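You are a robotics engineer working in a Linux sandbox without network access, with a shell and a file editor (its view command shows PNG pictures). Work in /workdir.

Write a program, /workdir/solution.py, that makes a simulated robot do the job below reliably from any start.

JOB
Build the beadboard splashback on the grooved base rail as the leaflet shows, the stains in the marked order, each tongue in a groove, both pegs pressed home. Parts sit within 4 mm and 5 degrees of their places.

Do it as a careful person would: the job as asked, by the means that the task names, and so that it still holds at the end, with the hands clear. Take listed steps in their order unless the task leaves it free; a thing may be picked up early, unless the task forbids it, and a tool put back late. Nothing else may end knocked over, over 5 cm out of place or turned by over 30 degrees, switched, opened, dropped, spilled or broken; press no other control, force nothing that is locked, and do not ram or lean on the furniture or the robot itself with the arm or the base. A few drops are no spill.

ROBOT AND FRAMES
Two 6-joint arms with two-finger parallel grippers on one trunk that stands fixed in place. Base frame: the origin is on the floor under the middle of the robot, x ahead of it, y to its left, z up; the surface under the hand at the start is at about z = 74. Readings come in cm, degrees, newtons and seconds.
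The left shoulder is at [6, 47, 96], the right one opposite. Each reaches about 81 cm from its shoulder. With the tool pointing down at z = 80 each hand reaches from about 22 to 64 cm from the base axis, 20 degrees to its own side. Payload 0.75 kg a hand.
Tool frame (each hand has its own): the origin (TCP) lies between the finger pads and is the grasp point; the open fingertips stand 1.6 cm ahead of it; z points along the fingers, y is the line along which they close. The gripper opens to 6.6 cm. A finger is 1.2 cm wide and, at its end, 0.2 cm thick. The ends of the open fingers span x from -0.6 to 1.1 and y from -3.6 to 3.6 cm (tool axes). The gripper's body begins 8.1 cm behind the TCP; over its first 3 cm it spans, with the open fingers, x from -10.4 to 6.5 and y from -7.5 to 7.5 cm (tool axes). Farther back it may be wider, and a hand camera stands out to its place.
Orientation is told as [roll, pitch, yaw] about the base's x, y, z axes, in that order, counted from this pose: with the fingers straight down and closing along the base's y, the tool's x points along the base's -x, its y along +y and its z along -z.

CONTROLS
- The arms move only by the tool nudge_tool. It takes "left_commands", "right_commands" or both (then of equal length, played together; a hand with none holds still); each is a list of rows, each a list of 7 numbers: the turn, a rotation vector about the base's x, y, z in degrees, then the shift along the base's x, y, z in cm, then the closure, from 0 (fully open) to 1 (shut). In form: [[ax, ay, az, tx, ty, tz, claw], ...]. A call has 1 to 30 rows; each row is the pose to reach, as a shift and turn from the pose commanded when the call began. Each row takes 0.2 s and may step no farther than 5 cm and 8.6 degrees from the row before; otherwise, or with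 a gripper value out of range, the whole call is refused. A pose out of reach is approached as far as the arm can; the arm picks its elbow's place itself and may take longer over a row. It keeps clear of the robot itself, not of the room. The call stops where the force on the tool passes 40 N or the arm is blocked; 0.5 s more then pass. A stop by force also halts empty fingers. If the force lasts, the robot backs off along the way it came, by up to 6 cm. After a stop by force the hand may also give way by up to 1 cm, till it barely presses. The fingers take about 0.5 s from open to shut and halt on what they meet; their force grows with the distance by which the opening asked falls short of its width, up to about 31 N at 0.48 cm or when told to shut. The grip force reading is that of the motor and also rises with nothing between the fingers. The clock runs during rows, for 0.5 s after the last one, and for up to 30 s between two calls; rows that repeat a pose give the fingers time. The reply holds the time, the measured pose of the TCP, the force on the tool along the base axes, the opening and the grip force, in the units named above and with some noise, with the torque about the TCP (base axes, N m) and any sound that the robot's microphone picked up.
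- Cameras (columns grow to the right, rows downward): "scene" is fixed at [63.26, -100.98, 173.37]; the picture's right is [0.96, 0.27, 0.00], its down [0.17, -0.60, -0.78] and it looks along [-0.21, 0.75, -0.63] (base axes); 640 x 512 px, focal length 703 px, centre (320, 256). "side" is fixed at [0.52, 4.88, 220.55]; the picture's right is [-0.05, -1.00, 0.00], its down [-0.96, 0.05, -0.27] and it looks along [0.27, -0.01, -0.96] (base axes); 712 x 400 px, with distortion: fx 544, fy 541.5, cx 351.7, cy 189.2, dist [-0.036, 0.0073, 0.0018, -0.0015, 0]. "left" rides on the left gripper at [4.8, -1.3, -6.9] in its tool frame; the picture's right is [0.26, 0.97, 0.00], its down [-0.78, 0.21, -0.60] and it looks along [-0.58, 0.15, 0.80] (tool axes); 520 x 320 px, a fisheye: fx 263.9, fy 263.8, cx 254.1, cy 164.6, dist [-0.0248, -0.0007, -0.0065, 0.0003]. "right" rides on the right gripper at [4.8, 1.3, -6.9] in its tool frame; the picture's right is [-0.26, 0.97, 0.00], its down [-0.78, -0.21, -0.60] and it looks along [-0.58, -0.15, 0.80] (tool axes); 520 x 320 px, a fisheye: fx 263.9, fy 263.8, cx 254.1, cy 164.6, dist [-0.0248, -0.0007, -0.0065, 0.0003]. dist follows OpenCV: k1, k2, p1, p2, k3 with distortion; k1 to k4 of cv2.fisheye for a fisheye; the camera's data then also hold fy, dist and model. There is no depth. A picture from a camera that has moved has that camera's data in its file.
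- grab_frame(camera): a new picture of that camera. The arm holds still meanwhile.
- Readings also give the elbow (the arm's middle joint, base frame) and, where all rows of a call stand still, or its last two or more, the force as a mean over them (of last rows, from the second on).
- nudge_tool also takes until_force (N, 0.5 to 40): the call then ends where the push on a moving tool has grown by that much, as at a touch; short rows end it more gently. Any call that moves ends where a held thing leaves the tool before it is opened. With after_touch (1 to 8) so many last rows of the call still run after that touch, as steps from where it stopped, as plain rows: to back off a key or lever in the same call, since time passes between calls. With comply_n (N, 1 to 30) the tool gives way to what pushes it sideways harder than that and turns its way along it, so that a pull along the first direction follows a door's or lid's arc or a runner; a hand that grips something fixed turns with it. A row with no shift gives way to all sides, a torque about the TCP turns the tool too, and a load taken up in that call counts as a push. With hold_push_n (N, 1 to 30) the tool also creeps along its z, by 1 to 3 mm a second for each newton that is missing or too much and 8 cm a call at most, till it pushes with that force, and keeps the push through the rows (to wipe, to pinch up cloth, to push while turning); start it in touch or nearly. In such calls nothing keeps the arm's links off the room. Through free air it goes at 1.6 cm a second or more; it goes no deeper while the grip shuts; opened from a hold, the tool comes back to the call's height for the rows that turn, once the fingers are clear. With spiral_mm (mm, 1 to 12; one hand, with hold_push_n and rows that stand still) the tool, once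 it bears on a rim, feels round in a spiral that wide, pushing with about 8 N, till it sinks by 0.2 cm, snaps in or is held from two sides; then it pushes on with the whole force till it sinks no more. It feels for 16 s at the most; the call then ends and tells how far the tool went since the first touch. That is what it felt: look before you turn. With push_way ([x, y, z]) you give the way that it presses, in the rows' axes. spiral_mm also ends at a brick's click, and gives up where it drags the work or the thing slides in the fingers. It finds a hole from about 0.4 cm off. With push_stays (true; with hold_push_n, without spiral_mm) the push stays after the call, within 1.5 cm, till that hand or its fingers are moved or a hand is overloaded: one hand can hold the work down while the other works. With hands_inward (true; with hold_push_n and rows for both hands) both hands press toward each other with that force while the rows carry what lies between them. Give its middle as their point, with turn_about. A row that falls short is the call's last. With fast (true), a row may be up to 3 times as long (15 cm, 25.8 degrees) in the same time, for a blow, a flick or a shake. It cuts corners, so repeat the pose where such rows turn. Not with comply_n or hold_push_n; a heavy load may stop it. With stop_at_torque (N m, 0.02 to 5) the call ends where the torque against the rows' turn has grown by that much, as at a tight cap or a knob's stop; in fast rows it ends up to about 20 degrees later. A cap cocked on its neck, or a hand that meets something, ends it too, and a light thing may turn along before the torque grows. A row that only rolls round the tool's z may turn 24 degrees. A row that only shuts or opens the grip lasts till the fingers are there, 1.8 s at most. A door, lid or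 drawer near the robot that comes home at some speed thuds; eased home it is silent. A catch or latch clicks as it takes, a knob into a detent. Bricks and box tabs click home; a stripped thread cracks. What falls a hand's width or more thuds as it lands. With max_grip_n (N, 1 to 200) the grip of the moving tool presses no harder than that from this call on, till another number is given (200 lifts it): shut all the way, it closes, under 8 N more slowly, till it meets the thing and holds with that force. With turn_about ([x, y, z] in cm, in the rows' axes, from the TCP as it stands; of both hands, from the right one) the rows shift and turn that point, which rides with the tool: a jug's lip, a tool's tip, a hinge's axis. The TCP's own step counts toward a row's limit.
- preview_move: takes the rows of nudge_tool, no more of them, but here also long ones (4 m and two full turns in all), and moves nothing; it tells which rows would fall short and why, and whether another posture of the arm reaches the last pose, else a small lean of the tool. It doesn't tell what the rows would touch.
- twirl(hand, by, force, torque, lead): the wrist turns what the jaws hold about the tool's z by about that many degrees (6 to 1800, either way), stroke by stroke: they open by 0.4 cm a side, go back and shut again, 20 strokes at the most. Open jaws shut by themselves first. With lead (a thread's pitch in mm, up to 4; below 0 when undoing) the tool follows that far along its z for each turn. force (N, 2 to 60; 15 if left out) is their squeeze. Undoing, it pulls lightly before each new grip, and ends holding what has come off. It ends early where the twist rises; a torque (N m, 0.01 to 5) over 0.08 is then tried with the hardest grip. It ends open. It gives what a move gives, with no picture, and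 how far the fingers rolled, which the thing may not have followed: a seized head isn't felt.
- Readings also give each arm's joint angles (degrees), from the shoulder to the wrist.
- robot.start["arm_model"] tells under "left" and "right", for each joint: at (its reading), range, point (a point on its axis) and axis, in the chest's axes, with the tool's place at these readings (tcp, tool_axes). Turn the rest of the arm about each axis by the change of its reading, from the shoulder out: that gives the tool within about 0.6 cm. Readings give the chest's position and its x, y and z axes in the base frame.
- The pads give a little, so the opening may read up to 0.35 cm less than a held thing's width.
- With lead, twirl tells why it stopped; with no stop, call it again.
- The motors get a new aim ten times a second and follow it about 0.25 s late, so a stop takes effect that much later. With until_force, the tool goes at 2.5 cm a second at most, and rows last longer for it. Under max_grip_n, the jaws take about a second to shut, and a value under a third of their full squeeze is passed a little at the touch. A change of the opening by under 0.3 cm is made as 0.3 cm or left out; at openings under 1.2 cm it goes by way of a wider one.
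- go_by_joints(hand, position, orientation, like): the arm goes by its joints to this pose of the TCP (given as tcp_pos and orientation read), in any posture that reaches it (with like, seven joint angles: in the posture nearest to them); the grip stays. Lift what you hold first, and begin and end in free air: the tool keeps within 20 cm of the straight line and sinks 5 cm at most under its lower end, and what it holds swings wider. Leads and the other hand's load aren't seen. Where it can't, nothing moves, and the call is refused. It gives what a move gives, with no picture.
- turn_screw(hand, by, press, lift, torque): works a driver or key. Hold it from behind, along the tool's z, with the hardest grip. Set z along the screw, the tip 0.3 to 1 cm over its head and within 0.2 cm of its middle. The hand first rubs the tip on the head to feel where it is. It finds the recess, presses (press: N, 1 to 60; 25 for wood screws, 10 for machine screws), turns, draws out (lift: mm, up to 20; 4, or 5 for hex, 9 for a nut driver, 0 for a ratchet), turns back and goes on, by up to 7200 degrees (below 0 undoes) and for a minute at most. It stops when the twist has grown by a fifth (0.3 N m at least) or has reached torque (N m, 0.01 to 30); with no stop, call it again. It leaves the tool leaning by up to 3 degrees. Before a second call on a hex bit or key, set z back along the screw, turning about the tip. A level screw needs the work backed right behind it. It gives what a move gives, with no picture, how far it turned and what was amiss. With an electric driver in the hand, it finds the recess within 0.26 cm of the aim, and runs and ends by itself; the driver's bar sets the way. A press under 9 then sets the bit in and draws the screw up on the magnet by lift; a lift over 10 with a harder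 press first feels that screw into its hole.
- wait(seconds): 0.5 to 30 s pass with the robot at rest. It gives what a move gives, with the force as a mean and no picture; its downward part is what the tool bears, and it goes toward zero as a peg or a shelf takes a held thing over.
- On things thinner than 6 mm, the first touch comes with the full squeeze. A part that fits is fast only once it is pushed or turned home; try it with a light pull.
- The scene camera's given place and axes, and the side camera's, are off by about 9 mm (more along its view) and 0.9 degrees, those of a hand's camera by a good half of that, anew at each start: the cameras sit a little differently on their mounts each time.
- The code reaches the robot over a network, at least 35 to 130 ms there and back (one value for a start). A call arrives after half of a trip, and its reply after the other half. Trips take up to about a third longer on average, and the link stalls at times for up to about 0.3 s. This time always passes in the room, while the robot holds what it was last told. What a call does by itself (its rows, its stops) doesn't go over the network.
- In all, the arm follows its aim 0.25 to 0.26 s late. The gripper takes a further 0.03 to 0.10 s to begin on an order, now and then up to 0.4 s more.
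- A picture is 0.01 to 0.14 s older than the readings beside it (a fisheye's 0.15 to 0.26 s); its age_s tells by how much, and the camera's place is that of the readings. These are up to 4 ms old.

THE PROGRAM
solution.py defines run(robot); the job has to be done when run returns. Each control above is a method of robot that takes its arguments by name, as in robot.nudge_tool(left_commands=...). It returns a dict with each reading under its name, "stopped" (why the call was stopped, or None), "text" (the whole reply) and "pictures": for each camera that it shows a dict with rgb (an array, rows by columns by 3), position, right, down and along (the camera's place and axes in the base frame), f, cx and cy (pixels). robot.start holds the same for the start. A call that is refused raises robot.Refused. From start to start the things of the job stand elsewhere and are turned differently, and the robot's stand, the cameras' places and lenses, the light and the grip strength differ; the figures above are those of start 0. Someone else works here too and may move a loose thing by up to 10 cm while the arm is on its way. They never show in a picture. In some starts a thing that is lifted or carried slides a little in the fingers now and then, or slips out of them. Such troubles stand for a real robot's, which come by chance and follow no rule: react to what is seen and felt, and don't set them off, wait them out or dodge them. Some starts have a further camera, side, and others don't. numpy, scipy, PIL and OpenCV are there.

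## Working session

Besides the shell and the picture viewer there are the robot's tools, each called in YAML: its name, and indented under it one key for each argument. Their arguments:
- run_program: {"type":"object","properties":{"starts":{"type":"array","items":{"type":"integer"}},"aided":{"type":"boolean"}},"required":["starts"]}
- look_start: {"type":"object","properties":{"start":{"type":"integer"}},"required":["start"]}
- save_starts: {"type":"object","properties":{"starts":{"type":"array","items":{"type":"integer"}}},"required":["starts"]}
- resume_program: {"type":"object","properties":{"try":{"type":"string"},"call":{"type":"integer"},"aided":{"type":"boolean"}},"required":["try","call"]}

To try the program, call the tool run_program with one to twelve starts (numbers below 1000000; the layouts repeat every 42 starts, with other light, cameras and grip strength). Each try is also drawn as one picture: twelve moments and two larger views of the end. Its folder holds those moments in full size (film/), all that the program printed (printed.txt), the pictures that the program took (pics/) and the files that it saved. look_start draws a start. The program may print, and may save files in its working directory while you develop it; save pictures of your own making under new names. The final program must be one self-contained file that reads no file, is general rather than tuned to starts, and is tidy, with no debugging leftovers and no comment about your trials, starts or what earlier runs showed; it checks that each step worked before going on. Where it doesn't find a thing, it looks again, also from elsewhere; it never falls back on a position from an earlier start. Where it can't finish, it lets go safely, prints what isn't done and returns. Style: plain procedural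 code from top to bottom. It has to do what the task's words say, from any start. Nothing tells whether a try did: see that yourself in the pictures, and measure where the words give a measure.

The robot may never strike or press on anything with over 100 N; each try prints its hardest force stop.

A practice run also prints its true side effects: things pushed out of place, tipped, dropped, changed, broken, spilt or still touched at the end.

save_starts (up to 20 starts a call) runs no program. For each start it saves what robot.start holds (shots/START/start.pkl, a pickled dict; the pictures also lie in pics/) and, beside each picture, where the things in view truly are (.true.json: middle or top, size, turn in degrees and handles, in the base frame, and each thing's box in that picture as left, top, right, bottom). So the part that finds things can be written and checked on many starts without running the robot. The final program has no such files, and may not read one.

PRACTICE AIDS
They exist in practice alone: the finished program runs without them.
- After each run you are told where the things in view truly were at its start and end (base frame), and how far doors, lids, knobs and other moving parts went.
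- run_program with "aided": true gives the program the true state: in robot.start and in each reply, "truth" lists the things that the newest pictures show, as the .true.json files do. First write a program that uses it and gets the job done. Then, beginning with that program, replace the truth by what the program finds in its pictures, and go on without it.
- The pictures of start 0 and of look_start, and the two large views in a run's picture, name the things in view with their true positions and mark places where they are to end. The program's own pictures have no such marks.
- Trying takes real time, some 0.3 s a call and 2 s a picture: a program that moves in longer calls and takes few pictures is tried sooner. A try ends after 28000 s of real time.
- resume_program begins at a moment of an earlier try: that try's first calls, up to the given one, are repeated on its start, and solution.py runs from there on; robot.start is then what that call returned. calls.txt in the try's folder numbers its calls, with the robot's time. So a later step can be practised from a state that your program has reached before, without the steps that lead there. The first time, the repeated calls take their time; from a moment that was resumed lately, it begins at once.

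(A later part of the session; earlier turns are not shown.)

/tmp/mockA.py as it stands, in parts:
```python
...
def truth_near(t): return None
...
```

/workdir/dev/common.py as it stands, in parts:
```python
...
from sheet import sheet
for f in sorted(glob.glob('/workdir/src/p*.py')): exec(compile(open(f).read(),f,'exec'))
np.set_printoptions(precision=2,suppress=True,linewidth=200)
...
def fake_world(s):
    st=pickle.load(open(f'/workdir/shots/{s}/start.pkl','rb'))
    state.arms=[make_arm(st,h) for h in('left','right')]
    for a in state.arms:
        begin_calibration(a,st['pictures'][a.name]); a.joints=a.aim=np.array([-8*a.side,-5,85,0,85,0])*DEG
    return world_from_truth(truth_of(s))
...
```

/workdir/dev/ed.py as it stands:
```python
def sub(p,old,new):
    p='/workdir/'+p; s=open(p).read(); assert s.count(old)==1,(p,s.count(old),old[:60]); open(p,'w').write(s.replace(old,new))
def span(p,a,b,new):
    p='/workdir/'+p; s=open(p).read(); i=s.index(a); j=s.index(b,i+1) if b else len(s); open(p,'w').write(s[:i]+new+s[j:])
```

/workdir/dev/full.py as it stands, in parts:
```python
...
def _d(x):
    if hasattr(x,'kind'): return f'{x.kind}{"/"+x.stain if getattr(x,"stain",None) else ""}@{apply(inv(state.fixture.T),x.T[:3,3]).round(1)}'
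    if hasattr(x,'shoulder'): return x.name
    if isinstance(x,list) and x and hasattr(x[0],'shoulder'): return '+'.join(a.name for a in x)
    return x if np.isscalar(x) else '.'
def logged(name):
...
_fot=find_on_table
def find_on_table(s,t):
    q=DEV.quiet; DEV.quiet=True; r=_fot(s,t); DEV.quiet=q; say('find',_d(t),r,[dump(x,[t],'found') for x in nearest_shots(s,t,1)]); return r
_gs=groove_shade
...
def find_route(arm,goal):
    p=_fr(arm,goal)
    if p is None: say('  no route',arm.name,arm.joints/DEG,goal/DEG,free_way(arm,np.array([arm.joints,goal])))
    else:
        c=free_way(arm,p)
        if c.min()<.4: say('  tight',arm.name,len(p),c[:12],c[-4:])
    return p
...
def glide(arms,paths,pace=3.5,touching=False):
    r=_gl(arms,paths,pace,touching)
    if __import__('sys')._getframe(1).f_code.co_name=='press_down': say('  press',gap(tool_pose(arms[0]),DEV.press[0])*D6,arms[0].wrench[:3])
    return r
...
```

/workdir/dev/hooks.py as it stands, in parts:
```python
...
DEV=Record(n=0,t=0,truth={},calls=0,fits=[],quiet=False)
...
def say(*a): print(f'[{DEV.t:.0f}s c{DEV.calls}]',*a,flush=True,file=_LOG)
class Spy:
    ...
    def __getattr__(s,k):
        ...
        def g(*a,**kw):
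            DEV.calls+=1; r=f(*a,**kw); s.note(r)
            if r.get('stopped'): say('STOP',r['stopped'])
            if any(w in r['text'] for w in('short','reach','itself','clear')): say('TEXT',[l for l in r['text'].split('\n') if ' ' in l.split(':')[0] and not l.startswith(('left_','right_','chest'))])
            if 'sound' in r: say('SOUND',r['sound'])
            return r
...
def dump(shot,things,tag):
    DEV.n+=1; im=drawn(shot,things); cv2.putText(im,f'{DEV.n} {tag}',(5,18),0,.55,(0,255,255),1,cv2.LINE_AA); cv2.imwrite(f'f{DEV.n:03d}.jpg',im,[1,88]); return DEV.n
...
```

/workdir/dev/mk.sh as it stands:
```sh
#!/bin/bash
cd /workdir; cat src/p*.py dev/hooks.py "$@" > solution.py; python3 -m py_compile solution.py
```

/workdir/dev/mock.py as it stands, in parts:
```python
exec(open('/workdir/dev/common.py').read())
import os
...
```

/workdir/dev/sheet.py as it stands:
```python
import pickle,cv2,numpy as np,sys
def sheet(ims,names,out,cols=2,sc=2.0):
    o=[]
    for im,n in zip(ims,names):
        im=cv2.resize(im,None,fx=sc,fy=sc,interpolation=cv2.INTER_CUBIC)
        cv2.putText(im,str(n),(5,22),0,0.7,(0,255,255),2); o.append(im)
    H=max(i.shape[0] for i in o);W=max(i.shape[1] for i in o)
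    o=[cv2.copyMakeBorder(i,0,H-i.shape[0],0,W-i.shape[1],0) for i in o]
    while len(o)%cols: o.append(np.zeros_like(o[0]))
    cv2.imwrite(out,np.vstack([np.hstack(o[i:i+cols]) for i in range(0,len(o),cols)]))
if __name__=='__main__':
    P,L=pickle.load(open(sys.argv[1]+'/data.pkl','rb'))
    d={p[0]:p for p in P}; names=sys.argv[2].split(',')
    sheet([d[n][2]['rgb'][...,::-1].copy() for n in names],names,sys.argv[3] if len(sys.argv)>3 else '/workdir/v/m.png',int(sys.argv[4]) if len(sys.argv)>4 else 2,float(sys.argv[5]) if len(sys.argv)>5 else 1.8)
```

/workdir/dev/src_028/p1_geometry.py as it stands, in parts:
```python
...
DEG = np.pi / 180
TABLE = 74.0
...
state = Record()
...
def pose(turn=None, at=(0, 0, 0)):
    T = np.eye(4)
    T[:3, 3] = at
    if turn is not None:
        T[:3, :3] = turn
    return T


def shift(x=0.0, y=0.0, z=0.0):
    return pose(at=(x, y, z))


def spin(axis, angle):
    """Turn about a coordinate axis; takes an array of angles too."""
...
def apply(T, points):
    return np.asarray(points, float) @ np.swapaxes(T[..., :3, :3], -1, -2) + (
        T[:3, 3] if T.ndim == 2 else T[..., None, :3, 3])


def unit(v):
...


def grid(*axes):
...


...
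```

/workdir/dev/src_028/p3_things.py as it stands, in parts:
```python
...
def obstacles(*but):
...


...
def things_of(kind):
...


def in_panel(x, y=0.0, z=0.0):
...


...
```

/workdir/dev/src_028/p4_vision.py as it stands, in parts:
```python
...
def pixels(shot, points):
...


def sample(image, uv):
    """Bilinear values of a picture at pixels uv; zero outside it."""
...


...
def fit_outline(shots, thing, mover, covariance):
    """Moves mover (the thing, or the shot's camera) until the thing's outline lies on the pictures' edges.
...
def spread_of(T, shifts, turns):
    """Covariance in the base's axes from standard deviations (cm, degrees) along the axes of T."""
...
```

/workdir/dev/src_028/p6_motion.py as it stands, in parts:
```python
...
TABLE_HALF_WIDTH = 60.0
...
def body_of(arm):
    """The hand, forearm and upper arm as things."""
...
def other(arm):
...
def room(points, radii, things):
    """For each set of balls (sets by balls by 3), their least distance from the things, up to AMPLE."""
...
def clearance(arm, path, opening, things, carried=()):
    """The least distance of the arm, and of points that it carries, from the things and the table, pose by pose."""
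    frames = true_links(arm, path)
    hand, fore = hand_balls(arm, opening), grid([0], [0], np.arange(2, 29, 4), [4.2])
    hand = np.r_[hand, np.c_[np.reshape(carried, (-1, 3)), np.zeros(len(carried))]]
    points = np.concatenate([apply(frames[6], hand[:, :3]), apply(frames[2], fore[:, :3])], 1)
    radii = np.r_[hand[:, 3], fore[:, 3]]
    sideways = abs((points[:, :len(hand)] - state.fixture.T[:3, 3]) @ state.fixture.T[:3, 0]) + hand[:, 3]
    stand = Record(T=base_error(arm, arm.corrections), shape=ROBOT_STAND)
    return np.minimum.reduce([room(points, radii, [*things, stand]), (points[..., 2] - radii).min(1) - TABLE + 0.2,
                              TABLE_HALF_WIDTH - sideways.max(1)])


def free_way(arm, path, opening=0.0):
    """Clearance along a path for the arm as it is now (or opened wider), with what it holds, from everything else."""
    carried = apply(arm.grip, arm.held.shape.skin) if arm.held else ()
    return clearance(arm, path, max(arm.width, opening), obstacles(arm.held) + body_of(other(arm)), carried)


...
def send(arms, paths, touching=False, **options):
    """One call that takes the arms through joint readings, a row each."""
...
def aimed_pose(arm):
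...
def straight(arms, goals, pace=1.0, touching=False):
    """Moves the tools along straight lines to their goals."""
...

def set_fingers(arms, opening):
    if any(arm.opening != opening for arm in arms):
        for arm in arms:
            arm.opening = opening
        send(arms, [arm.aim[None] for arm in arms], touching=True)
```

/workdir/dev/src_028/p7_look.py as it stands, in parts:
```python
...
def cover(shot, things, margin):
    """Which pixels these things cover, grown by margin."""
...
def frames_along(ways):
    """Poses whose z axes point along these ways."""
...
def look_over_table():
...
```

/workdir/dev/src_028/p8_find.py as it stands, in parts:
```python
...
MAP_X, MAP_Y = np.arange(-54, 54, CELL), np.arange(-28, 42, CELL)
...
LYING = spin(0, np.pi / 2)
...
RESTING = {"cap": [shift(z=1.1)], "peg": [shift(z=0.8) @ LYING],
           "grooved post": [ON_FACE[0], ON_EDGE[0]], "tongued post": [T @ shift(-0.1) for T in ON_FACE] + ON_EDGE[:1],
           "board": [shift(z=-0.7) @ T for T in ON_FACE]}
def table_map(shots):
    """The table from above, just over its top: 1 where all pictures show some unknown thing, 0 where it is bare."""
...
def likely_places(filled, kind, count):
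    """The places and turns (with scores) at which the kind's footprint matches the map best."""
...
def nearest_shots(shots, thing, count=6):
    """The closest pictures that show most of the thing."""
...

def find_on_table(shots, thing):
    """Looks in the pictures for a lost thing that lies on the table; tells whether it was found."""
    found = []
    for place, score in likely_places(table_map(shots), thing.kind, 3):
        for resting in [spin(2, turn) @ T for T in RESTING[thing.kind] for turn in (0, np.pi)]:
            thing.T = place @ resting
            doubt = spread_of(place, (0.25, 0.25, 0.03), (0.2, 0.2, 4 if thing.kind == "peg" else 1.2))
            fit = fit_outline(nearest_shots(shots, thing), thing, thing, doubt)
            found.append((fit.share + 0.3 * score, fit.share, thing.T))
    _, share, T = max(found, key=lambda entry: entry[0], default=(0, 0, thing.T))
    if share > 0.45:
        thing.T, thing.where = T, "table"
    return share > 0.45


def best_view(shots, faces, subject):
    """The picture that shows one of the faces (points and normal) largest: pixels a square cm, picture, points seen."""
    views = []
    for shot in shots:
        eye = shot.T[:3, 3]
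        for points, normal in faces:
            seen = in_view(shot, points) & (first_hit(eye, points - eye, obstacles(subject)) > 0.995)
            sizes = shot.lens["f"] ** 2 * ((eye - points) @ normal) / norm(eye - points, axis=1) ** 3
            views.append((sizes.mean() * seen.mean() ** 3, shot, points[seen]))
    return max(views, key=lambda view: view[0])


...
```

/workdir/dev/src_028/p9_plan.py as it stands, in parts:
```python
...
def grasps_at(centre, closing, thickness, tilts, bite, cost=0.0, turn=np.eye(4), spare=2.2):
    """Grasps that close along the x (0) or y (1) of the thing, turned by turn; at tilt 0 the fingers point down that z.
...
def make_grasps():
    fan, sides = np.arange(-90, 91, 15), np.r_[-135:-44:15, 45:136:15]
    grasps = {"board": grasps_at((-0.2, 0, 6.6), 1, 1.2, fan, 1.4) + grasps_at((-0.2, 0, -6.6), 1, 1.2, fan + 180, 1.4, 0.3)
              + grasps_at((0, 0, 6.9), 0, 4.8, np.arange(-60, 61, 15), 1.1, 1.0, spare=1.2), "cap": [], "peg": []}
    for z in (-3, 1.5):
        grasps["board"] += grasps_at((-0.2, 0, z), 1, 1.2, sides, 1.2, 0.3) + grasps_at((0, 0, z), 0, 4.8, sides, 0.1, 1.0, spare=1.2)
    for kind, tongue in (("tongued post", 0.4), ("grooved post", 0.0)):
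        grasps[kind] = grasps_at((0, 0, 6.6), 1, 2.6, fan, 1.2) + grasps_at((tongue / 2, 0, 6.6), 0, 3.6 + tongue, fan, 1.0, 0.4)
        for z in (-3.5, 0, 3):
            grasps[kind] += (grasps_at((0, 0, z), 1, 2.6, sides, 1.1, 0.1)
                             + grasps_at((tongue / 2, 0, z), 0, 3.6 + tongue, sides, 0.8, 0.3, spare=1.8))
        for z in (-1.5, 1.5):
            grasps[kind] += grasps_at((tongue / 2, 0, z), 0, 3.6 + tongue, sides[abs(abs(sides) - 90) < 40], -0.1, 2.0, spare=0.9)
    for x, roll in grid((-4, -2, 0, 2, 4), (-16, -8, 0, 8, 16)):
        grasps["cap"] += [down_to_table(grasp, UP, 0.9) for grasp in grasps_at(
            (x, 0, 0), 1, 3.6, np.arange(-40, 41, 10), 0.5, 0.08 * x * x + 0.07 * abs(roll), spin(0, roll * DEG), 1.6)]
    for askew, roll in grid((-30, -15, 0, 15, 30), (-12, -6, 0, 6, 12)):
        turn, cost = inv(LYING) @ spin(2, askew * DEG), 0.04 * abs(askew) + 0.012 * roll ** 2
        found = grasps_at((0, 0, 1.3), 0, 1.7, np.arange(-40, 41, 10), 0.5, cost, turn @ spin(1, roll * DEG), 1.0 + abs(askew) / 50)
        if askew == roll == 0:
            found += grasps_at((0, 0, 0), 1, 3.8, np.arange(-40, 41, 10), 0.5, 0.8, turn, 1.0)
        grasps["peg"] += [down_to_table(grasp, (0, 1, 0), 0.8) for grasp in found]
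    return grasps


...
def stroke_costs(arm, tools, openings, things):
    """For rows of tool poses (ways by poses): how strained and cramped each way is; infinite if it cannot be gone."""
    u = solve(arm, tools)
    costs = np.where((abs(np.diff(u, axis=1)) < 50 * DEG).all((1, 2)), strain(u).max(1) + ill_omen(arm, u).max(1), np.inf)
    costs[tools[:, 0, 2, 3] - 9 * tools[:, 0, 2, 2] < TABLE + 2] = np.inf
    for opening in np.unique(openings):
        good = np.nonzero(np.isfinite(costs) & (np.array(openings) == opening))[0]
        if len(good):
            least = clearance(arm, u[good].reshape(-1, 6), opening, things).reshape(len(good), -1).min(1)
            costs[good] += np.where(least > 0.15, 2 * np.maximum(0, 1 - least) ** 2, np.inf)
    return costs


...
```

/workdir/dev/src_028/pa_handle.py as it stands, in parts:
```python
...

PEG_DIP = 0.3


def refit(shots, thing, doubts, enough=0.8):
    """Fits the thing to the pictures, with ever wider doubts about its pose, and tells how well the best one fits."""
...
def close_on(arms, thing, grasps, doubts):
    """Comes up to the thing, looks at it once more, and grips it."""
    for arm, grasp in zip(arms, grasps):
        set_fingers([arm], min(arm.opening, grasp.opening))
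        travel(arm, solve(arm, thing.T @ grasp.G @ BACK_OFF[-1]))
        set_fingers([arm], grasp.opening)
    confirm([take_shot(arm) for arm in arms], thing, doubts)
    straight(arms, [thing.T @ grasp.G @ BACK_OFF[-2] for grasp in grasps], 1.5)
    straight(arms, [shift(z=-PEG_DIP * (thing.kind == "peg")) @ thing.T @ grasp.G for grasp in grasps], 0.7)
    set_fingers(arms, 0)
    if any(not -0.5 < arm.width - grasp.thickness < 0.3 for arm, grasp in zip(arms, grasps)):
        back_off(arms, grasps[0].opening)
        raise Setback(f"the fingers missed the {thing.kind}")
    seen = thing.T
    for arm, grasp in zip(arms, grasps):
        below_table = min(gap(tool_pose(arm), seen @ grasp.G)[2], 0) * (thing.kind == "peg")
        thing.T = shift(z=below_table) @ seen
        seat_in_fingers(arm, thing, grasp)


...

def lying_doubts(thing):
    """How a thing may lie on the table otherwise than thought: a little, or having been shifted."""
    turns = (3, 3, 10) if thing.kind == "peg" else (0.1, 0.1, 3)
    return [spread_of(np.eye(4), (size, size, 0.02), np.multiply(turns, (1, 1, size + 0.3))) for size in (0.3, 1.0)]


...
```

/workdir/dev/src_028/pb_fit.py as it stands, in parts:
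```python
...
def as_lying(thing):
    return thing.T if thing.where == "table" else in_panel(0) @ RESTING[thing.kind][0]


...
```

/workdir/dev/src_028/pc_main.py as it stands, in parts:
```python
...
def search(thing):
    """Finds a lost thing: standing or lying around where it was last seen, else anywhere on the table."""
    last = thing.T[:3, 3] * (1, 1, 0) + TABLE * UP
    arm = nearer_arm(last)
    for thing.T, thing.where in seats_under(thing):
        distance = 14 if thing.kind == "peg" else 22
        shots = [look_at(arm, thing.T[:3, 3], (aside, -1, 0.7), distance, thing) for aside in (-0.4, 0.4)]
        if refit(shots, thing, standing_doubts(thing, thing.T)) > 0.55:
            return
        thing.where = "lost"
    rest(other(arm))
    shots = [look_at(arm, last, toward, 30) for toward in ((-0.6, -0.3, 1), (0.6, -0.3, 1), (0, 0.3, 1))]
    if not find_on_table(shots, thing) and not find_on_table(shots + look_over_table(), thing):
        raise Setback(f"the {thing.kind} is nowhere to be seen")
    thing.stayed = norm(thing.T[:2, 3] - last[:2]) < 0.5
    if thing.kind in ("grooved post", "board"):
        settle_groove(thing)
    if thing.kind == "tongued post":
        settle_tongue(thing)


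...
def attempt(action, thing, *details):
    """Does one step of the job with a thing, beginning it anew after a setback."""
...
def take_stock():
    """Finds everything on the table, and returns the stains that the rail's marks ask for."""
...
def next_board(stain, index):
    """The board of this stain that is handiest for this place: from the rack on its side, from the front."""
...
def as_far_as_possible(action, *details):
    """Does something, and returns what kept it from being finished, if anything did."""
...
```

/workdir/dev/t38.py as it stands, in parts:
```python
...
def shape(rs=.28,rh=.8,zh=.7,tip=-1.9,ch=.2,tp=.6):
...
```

```bash
cd /workdir; cat > /tmp/e2.py <<'EOF'
exec(open('/workdir/dev/ed.py').read())
sub('src/p6_motion.py','''    """The least distance of the arm, and of points that it carries, from the things and the table, pose by pose."""''',
'''    """The least distance of the arm, and of points that it carries, pose by pose: from the things, and from the table."""''')
sub('src/p6_motion.py','''    return np.minimum.reduce([room(points, radii, [*things, stand]), (points[..., 2] - radii).min(1) - TABLE + 0.2,
                              TABLE_HALF_WIDTH - sideways.max(1)])
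''','''    return np.array([np.minimum(room(points, radii, [*things, stand]), TABLE_HALF_WIDTH - sideways.max(1)),
                     (points[..., 2] - radii).min(1) - TABLE + 0.2])
''')
sub('src/p6_motion.py','''obstacles(arm.held) + body_of(other(arm)), carried)''','''obstacles(arm.held) + body_of(other(arm)), carried).min(0)''')
sub('src/p9_plan.py','''.reshape(len(good), -1).min(1)
            costs[good] += np.where(least > 0.15, 2 * np.maximum(0, 1 - least) ** 2, np.inf)
''','''.reshape(2, len(good), -1).min(2)
            costs[good] += np.where(least > 0.15, 2 * np.maximum(0, 1 - least) ** 2, np.inf).sum(0)
''')
sub('src/p9_plan.py','''grasps_at((0, 0, 1.3), 0, 1.7, np.arange(-40, 41, 10), 0.5, cost, turn @ spin(1, roll * DEG), 1.0 + abs(askew) / 50)''',
'''grasps_at((0, 0, 1.3), 0, 1.6 + abs(askew) / 300, np.arange(-40, 41, 10), 0.5, cost,
                          turn @ spin(1, roll * DEG), 1.1 + abs(askew) / 60)''')
sub('src/p6_motion.py','''def set_fingers(arms, opening):''','''def touch_table(arm):
    """Lowers the fingertips, which are just over the table, onto it, and takes the pressure off them again."""
    straight([arm], [shift(z=-0.3) @ aimed_pose(arm)], 0.3, touching=True)
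    arm.aim, arm.slack = arm.joints, np.zeros(6)
    send([arm], [arm.aim[None]], touching=True)


def set_fingers(arms, opening):''')
sub('src/pa_handle.py','''PEG_DIP = 0.3


''','')
sub('src/pa_handle.py','''    straight(arms, [shift(z=-PEG_DIP * (thing.kind == "peg")) @ thing.T @ grasp.G for grasp in grasps], 0.7)
    set_fingers(arms, 0)
    if any(not -0.5 < arm.width''','''    straight(arms, [thing.T @ grasp.G for grasp in grasps], 0.7)
    if thing.kind == "peg":
        touch_table(arms[0])
    set_fingers(arms, 0)
    if any(not -0.3 < arm.width''')
sub('src/pa_handle.py','''    turns = (3, 3, 10) if thing.kind == "peg" else (0.1, 0.1, 3)
    return [spread_of(np.eye(4), (size, size, 0.02), np.multiply(turns, (1, 1, size + 0.3))) for size in (0.3, 1.0)]
''','''    turn = 10 if thing.kind == "peg" else 3
    return [spread_of(np.eye(4), (size, size, 0.02), (0.1, 0.1, turn * (size + 0.3))) for size in (0.3, 1.0)]
''')
sub('dev/hooks.py',"say('STOP',r['stopped'])","say('STOP',r['stopped'][:75],[np.round(r[h+'_joint angles']).tolist() for h in('left','right') if h in r['stopped']])")
EOF
python3 /tmp/e2.py; grep -n "clearance(" src/*.py | cut -c1-150; python3 - <<'EOF'
import json
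for x in json.load(open('/workdir/shots/0/pics/000_side.true.json'))['things']:
    if 'peg' in x['name'] or 'honey' in x['name']: print({k:v for k,v in x.items() if k!='box'})
EOF
grep -h "fit peg table" runs/028*/log.txt | sed 's/.*L[0-9]* //' | awk '{gsub(/[\[\]]/,""); print $4}' | sort -n | tr '\n' ' '
```

```text
src/p6_motion.py:55:def clearance(arm, path, opening, things, carried=()):
src/p6_motion.py:71:    return clearance(arm, path, max(arm.width, opening), obstacles(arm.held) + body_of(other(arm)), carried).min(0)
src/p9_plan.py:75:            least = clearance(arm, u[good].reshape(-1, 6), opening, things).reshape(2, len(good), -1).min(2)
src/pa_handle.py:130:        if (free_way(giver, giving[:1]).min() > 2 and clearance(giver, giving, OPENING, obstacles(thing)).min() > 2
src/pa_handle.py:131:                and clearance(taker, taking, grasp.opening, obstacles(thing) + body_of(posed)).min() > 0.3):
src/pb_fit.py:64:    if (clearance(arm, path, arm.width, body_of(other(arm))) < clearance(arm, path, arm.width, [])).any():
{'name': 'honey pine board', 'centre': [29.8, -35.5, 82.5], 'size': [4.8, 1.2, 16.0], 'yaw': -90.0, 'tilt': 0, 'foot_top_z': [74.5, 90.5]}
{'name': 'honey pine board', 'centre': [29.8, 35.5, 82.5], 'size': [4.8, 1.2, 16.0], 'yaw': -90.0, 'tilt': 0, 'foot_top_z': [74.5, 90.5]}
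{'name': 'honey pine board', 'centre': [35.4, -37.9, 82.5], 'size': [4.8, 1.2, 16.0], 'yaw': -90.0, 'tilt': 0, 'foot_top_z': [74.5, 90.5]}
{'name': 'honey pine board', 'centre': [52.2, 35.5, 82.5], 'size': [4.8, 1.2, 16.0], 'yaw': -90.0, 'tilt': 0, 'foot_top_z': [74.5, 90.5]}
{'name': 'locking peg', 'centre': [45.2, 6.7, 74.8], 'size': [1.6, 1.6, 3.8], 'yaw': -68.0, 'tilt': 92, 'foot_top_z': [73.8, 75.8]}
{'name': 'locking peg', 'centre': [43.6, -13.2, 74.8], 'size': [1.6, 1.6, 3.8], 'yaw': 171.0, 'tilt': 92, 'foot_top_z': [73.8, 75.8]}
-3.47 -2.2 -1.48 -1.1 -0.98 -0.98 -0.94 -0.69 -0.6 -0.56 -0.55 -0.41 -0.3 -0.05 0.14 0.54 0.56 0.58 0.68 0.78 0.85 0.85 1.07 1.12 1.18 1.33 1.43 1.45 1.47 1.6 1.77 1.82 1.89 1.91 2.25 2.33 2.41 2.58 2.6 2.61 2.77 2.91 2.97 3.1 3.12 3.19 3.41 3.8 4.02 4.12 4.37 4.45 4.45 4.57 4.95 5.05 5.59 6.07 
```

```bash
cd /workdir; rm -rf /tmp/src_m; cp -r src /tmp/src_m; sed 's#/workdir/src/#/tmp/src_m/#' dev/common.py > /tmp/common_m.py; sed 's#/workdir/dev/common.py#/tmp/common_m.py#' dev/mock.py > /tmp/mock_m.py
(export OMP_NUM_THREADS=1 OPENBLAS_NUM_THREADS=1; seq 0 41 | nice -n 19 xargs -P2 -n1 python3 /tmp/mock_m.py > /tmp/mock42.txt 2>&1 &) 
cat > /tmp/e3.py <<'EOF'
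exec(open('/workdir/dev/ed.py').read())
span('src/p8_find.py','def find_on_table(','def best_view(','''def faces_of(box):
    """Points spread over a box's faces, and their outward normals, each as long as the area that its point stands for."""
    counts = np.ceil((box[1] - box[0]) / 1.5)
    cell = (box[1] - box[0]) / counts
    lines = [low + size * (np.arange(count) + 0.5) for low, size, count in zip(box[0], cell, counts)]
    points, normals = [], []
    for axis, side in np.ndindex(3, 2):
        points.append(grid(*lines[:axis], [box[side, axis]], *lines[axis + 1:]))
        normals += [np.eye(3)[axis] * (2 * side - 1) * cell.prod() / cell[axis]] * len(points[-1])
    return np.concatenate(points), np.array(normals)


def unexplained(shot):
    """For each pixel: 1 where it shows some unknown thing over the table, -1 where it shows the bare table, else 0."""
    table = Record(T=state.fixture.T, shape=Record(boxes=np.array([[(-52, -27.5, -0.1), (52, 16, 0)]])))
    known = shot.usable * cover(shot, [table], 0) * ~cover(shot, obstacles(), 0.25)
    return cv2.GaussianBlur((2 * shot.solid - 1) * known, (0, 0), 2)


def fallen_pose(shots, thing, filled):
    """The pose, flat or propped up, in which a board or post best covers what the pictures show of unknown things."""
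    random = np.random.default_rng(3)
    points, normals = faces_of(thing.shape.boxes[0])
    signs = [unexplained(shot) for shot in shots]
    chances = (filled * (filled > 0.6) * (MAP_Y < 16)).ravel().astype(float) + 1e-6
    poses = spin(2, random.uniform(0, 2 * np.pi, 9000)) @ LYING
    poses[:, :3, 3] = apply(state.fixture.T, random.choice(grid(MAP_X, MAP_Y, [3]), len(poses), p=chances / chances.sum()))
    for size in np.geomspace(2.5, 0.1, 26):
        moves = size * random.normal(size=(len(poses), 6)) * random.uniform(0, 1.5, (len(poses), 1))
        poses[:, :3, 3] += moves[:, :3]
        poses[:, :3, :3] = poses[:, :3, :3] @ Rotation.from_rotvec(moves[:, 3:] * (9, 9, 18) * DEG).as_matrix()
        places, outward = apply(poses, points), normals @ np.swapaxes(poses[:, :3, :3], 1, 2)
        areas = [np.maximum(outward @ unit(shot.T[:3, 3] - poses[:, :3, 3])[..., None], 0)[..., 0] for shot in shots]
        scores = np.mean([(area * sample(sign, pixels(shot, places))).sum(1) for shot, sign, area in zip(shots, signs, areas)], 0)
        sunk = np.minimum(places[..., 2].min(1) - TABLE, room(places[:, ::2], np.zeros(len(points[::2])), obstacles()))
        scores += 5 * np.minimum(sunk, 0) - 0.3 * poses[:, 2, 3]
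        poses = np.repeat(poses[np.argsort(-scores)[:200]], 10, 0)
    return poses[0]


def find_on_table(shots, thing, fallen=False):
    """Looks in the pictures for a lost thing that lies on the table or, if fallen, on others; tells whether it was found."""
    filled, guesses = table_map(shots), []
    for place, score in likely_places(filled, thing.kind, 3):
        doubt = spread_of(place, (0.25, 0.25, 0.03), (0.2, 0.2, 4 if thing.kind == "peg" else 1.2))
        guesses += [(place @ spin(2, turn) @ T, doubt, 0.3 * score) for T in RESTING[thing.kind] for turn in (0, np.pi)]
    if fallen and thing.kind not in ("peg", "cap"):
        centre = shift(*thing.shape.boxes[0].mean(0))
        body = fallen_pose(shots, thing, filled) @ centre
        guesses += [(body @ spin(2, roll) @ spin(0, flip) @ inv(centre), spread_of(body, (0.3, 0.3, 0.5), (2, 2, 8)), 0.15)
                    for roll, flip in grid(np.arange(4) * np.pi / 2, (0, np.pi))]
    found = []
    for thing.T, doubt, merit in guesses:
        share = fit_outline(nearest_shots(shots, thing), thing, thing, doubt).share
        found.append((share + merit, share, thing.T))
    _, share, T = max(found, key=lambda entry: entry[0], default=(0, 0, thing.T))
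    if share > 0.45:
        thing.T, thing.where = T, "table"
    return share > 0.45


''')
sub('src/pc_main.py','''    if not find_on_table(shots, thing) and not find_on_table(shots + look_over_table(), thing):
''','''    if not find_on_table(shots, thing, True) and not find_on_table(shots + look_over_table(), thing, True):
''')
sub('src/pa_handle.py','''    turn = 10 if thing.kind == "peg" else 3
    return [spread_of(np.eye(4), (size, size, 0.02), (0.1, 0.1, turn * (size + 0.3))) for size in (0.3, 1.0)]
''','''    if not lies_flat(thing):
        return [spread_of(thing.T, (size, size, size), (4 * size, 4 * size, 8 * size)) for size in (0.25, 0.8)]
    turn = 10 if thing.kind == "peg" else 3
    return [spread_of(np.eye(4), (size, size, 0.02), (0.1, 0.1, turn * (size + 0.3))) for size in (0.3, 1.0)]
''')
sub('src/pa_handle.py','''def lying_doubts(thing):''','''def lies_flat(thing):
    return abs(thing.T[2, :3]).max() > np.cos(2 * DEG) and thing.T[2, 3] < TABLE + 2


def lying_doubts(thing):''')
sub('src/pb_fit.py','''    return thing.T if thing.where == "table" else in_panel(0)''','''    return thing.T if thing.where == "table" and lies_flat(thing) else in_panel(0)''')
sub('dev/full.py','''def find_on_table(s,t):
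    q=DEV.quiet; DEV.quiet=True; r=_fot(s,t); DEV.quiet=q; say('find',_d(t),r,[dump(x,[t],'found') for x in nearest_shots(s,t,1)]); return r''',
'''def find_on_table(s,t,fallen=False):
    if fallen and t.kind!='peg' and len(s)<5:
        rb=state.robot; state.robot=None; _pk.dump((state,[vars(x) for x in s],[x is t for x in state.things].index(True)),open(f'search{DEV.n+1:03d}.pkl','wb')); state.robot=rb
    q=DEV.quiet; DEV.quiet=True; r=_fot(s,t,fallen); DEV.quiet=q; say('find',_d(t),r,t.T[2,:3],[dump(x,[t],'found') for x in nearest_shots(s,t,1)]); return r''')
EOF
python3 /tmp/e3.py; cat > dev/expB.py <<'EOF'
DEV.drop=False; DEV.rng=np.random.default_rng(int(_os.getcwd().split('start')[-1].split('_')[0]) if 'start' in _os.getcwd() else 0)
_travel=travel
def travel(arm,goal):
    if DEV.drop and arm.held and arm.held.kind!='peg':
        path=find_route(arm,goal)
        if path is not None and len(path)>8:
            DEV.drop=False; k=DEV.rng.integers(2,len(path)-2); glide([arm],[path[1:k+1]])
            say('DROP',_d(arm.held),arm.held.T[2,:3]); arm.opening=min(arm.width+.7,6.6); send([arm],[arm.aim[None]],True); time.sleep(1)
            say('  truth',truth_near(arm.held)); arm.opening=0; send([arm],[arm.aim[None]],True)
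            return _travel(arm,goal)
    _travel(arm,goal)
TRIES=5
def build(open_steps):
    marks=take_stock(); state.things.sort(key=lambda thing:-thing.T[1,3]); out=[]
    attempt(stand_post,things_of('tongued post')[0],-1)
    index=0
    for n in range(8):
        stain=marks[n]; board=next_board(stain,n); DEV.drop=True
        try: attempt(set_board,board,index); index+=1; out.append('ok')
        except GiveUp as e:
            out.append(str(e)[:30]); as_far_as_possible(free_hands); state.things=[t for t in state.things if t is not board]
        say('RESULT',out[-1])
        if DEV.t>1900 or sum(o!='ok' for o in out)>1: break
    print(out); DEV.bad=[]
logged('build')
EOF
dev/mk.sh dev/full.py dev/expB.py; sed -n 40,80p dev/common.py
```

```text
    d=pickle.load(open(f,'rb')); place_fixture(d['fixture']); shots=[]
    for r in d['rec']:
        s=make_shot(r['pic'],r['gains']); s.T=r['T']; hide(s,r['usable']==0); s.share=r['share']; s.rec=r; shots.append(s)
    return d,shots
SURVEYS=sorted(glob.glob('/workdir/runs/*/survey.pkl'))
from PIL import Image
def load_pic(f):
    p=json.load(open(f[:-4]+'.json')); p['rgb']=np.array(Image.open(f).convert('RGB')); return p
def load_st(f):
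    s,n=pickle.load(open(f,'rb')); vars(state).update(vars(s))
    for t in state.things: t.shape=SHAPES[t.kind]
def pic_files(d):
    calls=[l.split() for l in open(f'/workdir/runs/{d}/calls.txt') if l[0].isdigit()]; out={}; k=0
    for c in calls:
        k+=1
        if c[-1]=='grab_frame': out[int(c[0])]=None
    fs=sorted([f for f in glob.glob(f'/workdir/runs/{d}/pics/*.png') if not f.split('/')[-1].startswith('000')],key=lambda f:int(f.split('/')[-1].split('_')[0]))
    return dict(zip(list(out)[::-1],fs[::-1]))
```

```bash
cd /workdir; cat > dev/t51.py <<'EOF'
exec(open('/workdir/dev/common.py').read())
fake_world(0); st=pickle.load(open('/workdir/shots/0/start.pkl','rb')); lens={k:v for k,v in st['pictures']['left'].items() if k!='rgb'}
b=things_of('board')[0]; b.where='lost'; rs=np.random.default_rng(0)
for T in (in_panel(-5,-6,2.6)@spin(2,.4)@spin(0,-.2)@LYING, in_panel(10,6,3)@spin(2,.2)@spin(0,-.33)@spin(1,.1)@LYING, in_panel(-28,-8,2.5)@spin(2,1.3)@spin(0,.25)@LYING, in_panel(0,-3.9,2.3)@spin(2,1.57)@spin(1,1.0)@LYING):
    tr=Record(T=T,shape=b.shape); shots=[]
    for tw in ((-0.6, -0.3, 1), (0.6, -0.3, 1), (0, 0.3, 1)):
        w=unit(state.fixture.T[:3,:3]@tw); C=frames_along(-w); C[:3,3]=T[:3,3]+30*w+[3,2,0]
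        s=Record(lens=lens,T=C,usable=np.ones((320,520),np.uint8)); s.solid=cover(s,[tr]+obstacles(),0).astype(np.float32); shots.append(s)
    t0=time.time(); P=fallen_pose(shots,b,table_map(shots))
    c=shift(-.4); print((inv(T@c)@P@c)[:3,3], np.degrees(np.arccos(np.clip(abs((inv(T)@P).diagonal()[:3]),0,1))), f'{time.time()-t0:.1f}s')
EOF
python3 dev/t51.py; cat /tmp/mock42.txt | cut -c1-200
```

```text
[ 0.74 -0.6   0.37] [ 8.02  7.46 10.54] 6.7s
[ 0.12  0.32 -0.24] [5.97 6.59 2.8 ] 4.3s
[ 0.49  0.19 -0.94] [20.13 19.4   6.11] 6.2s
[ 0.34 -0.35 -0.13] [2.88 2.87 0.27] 6.0s
```

```bash
cd /workdir; sed -i 's/spread_of(body, (0.3, 0.3, 0.5), (2, 2, 8))/spread_of(body, (0.5, 0.5, 0.6), (4, 4, 10))/' src/p8_find.py; dev/mk.sh dev/full.py dev/expB.py
```

```text
(no output)
```

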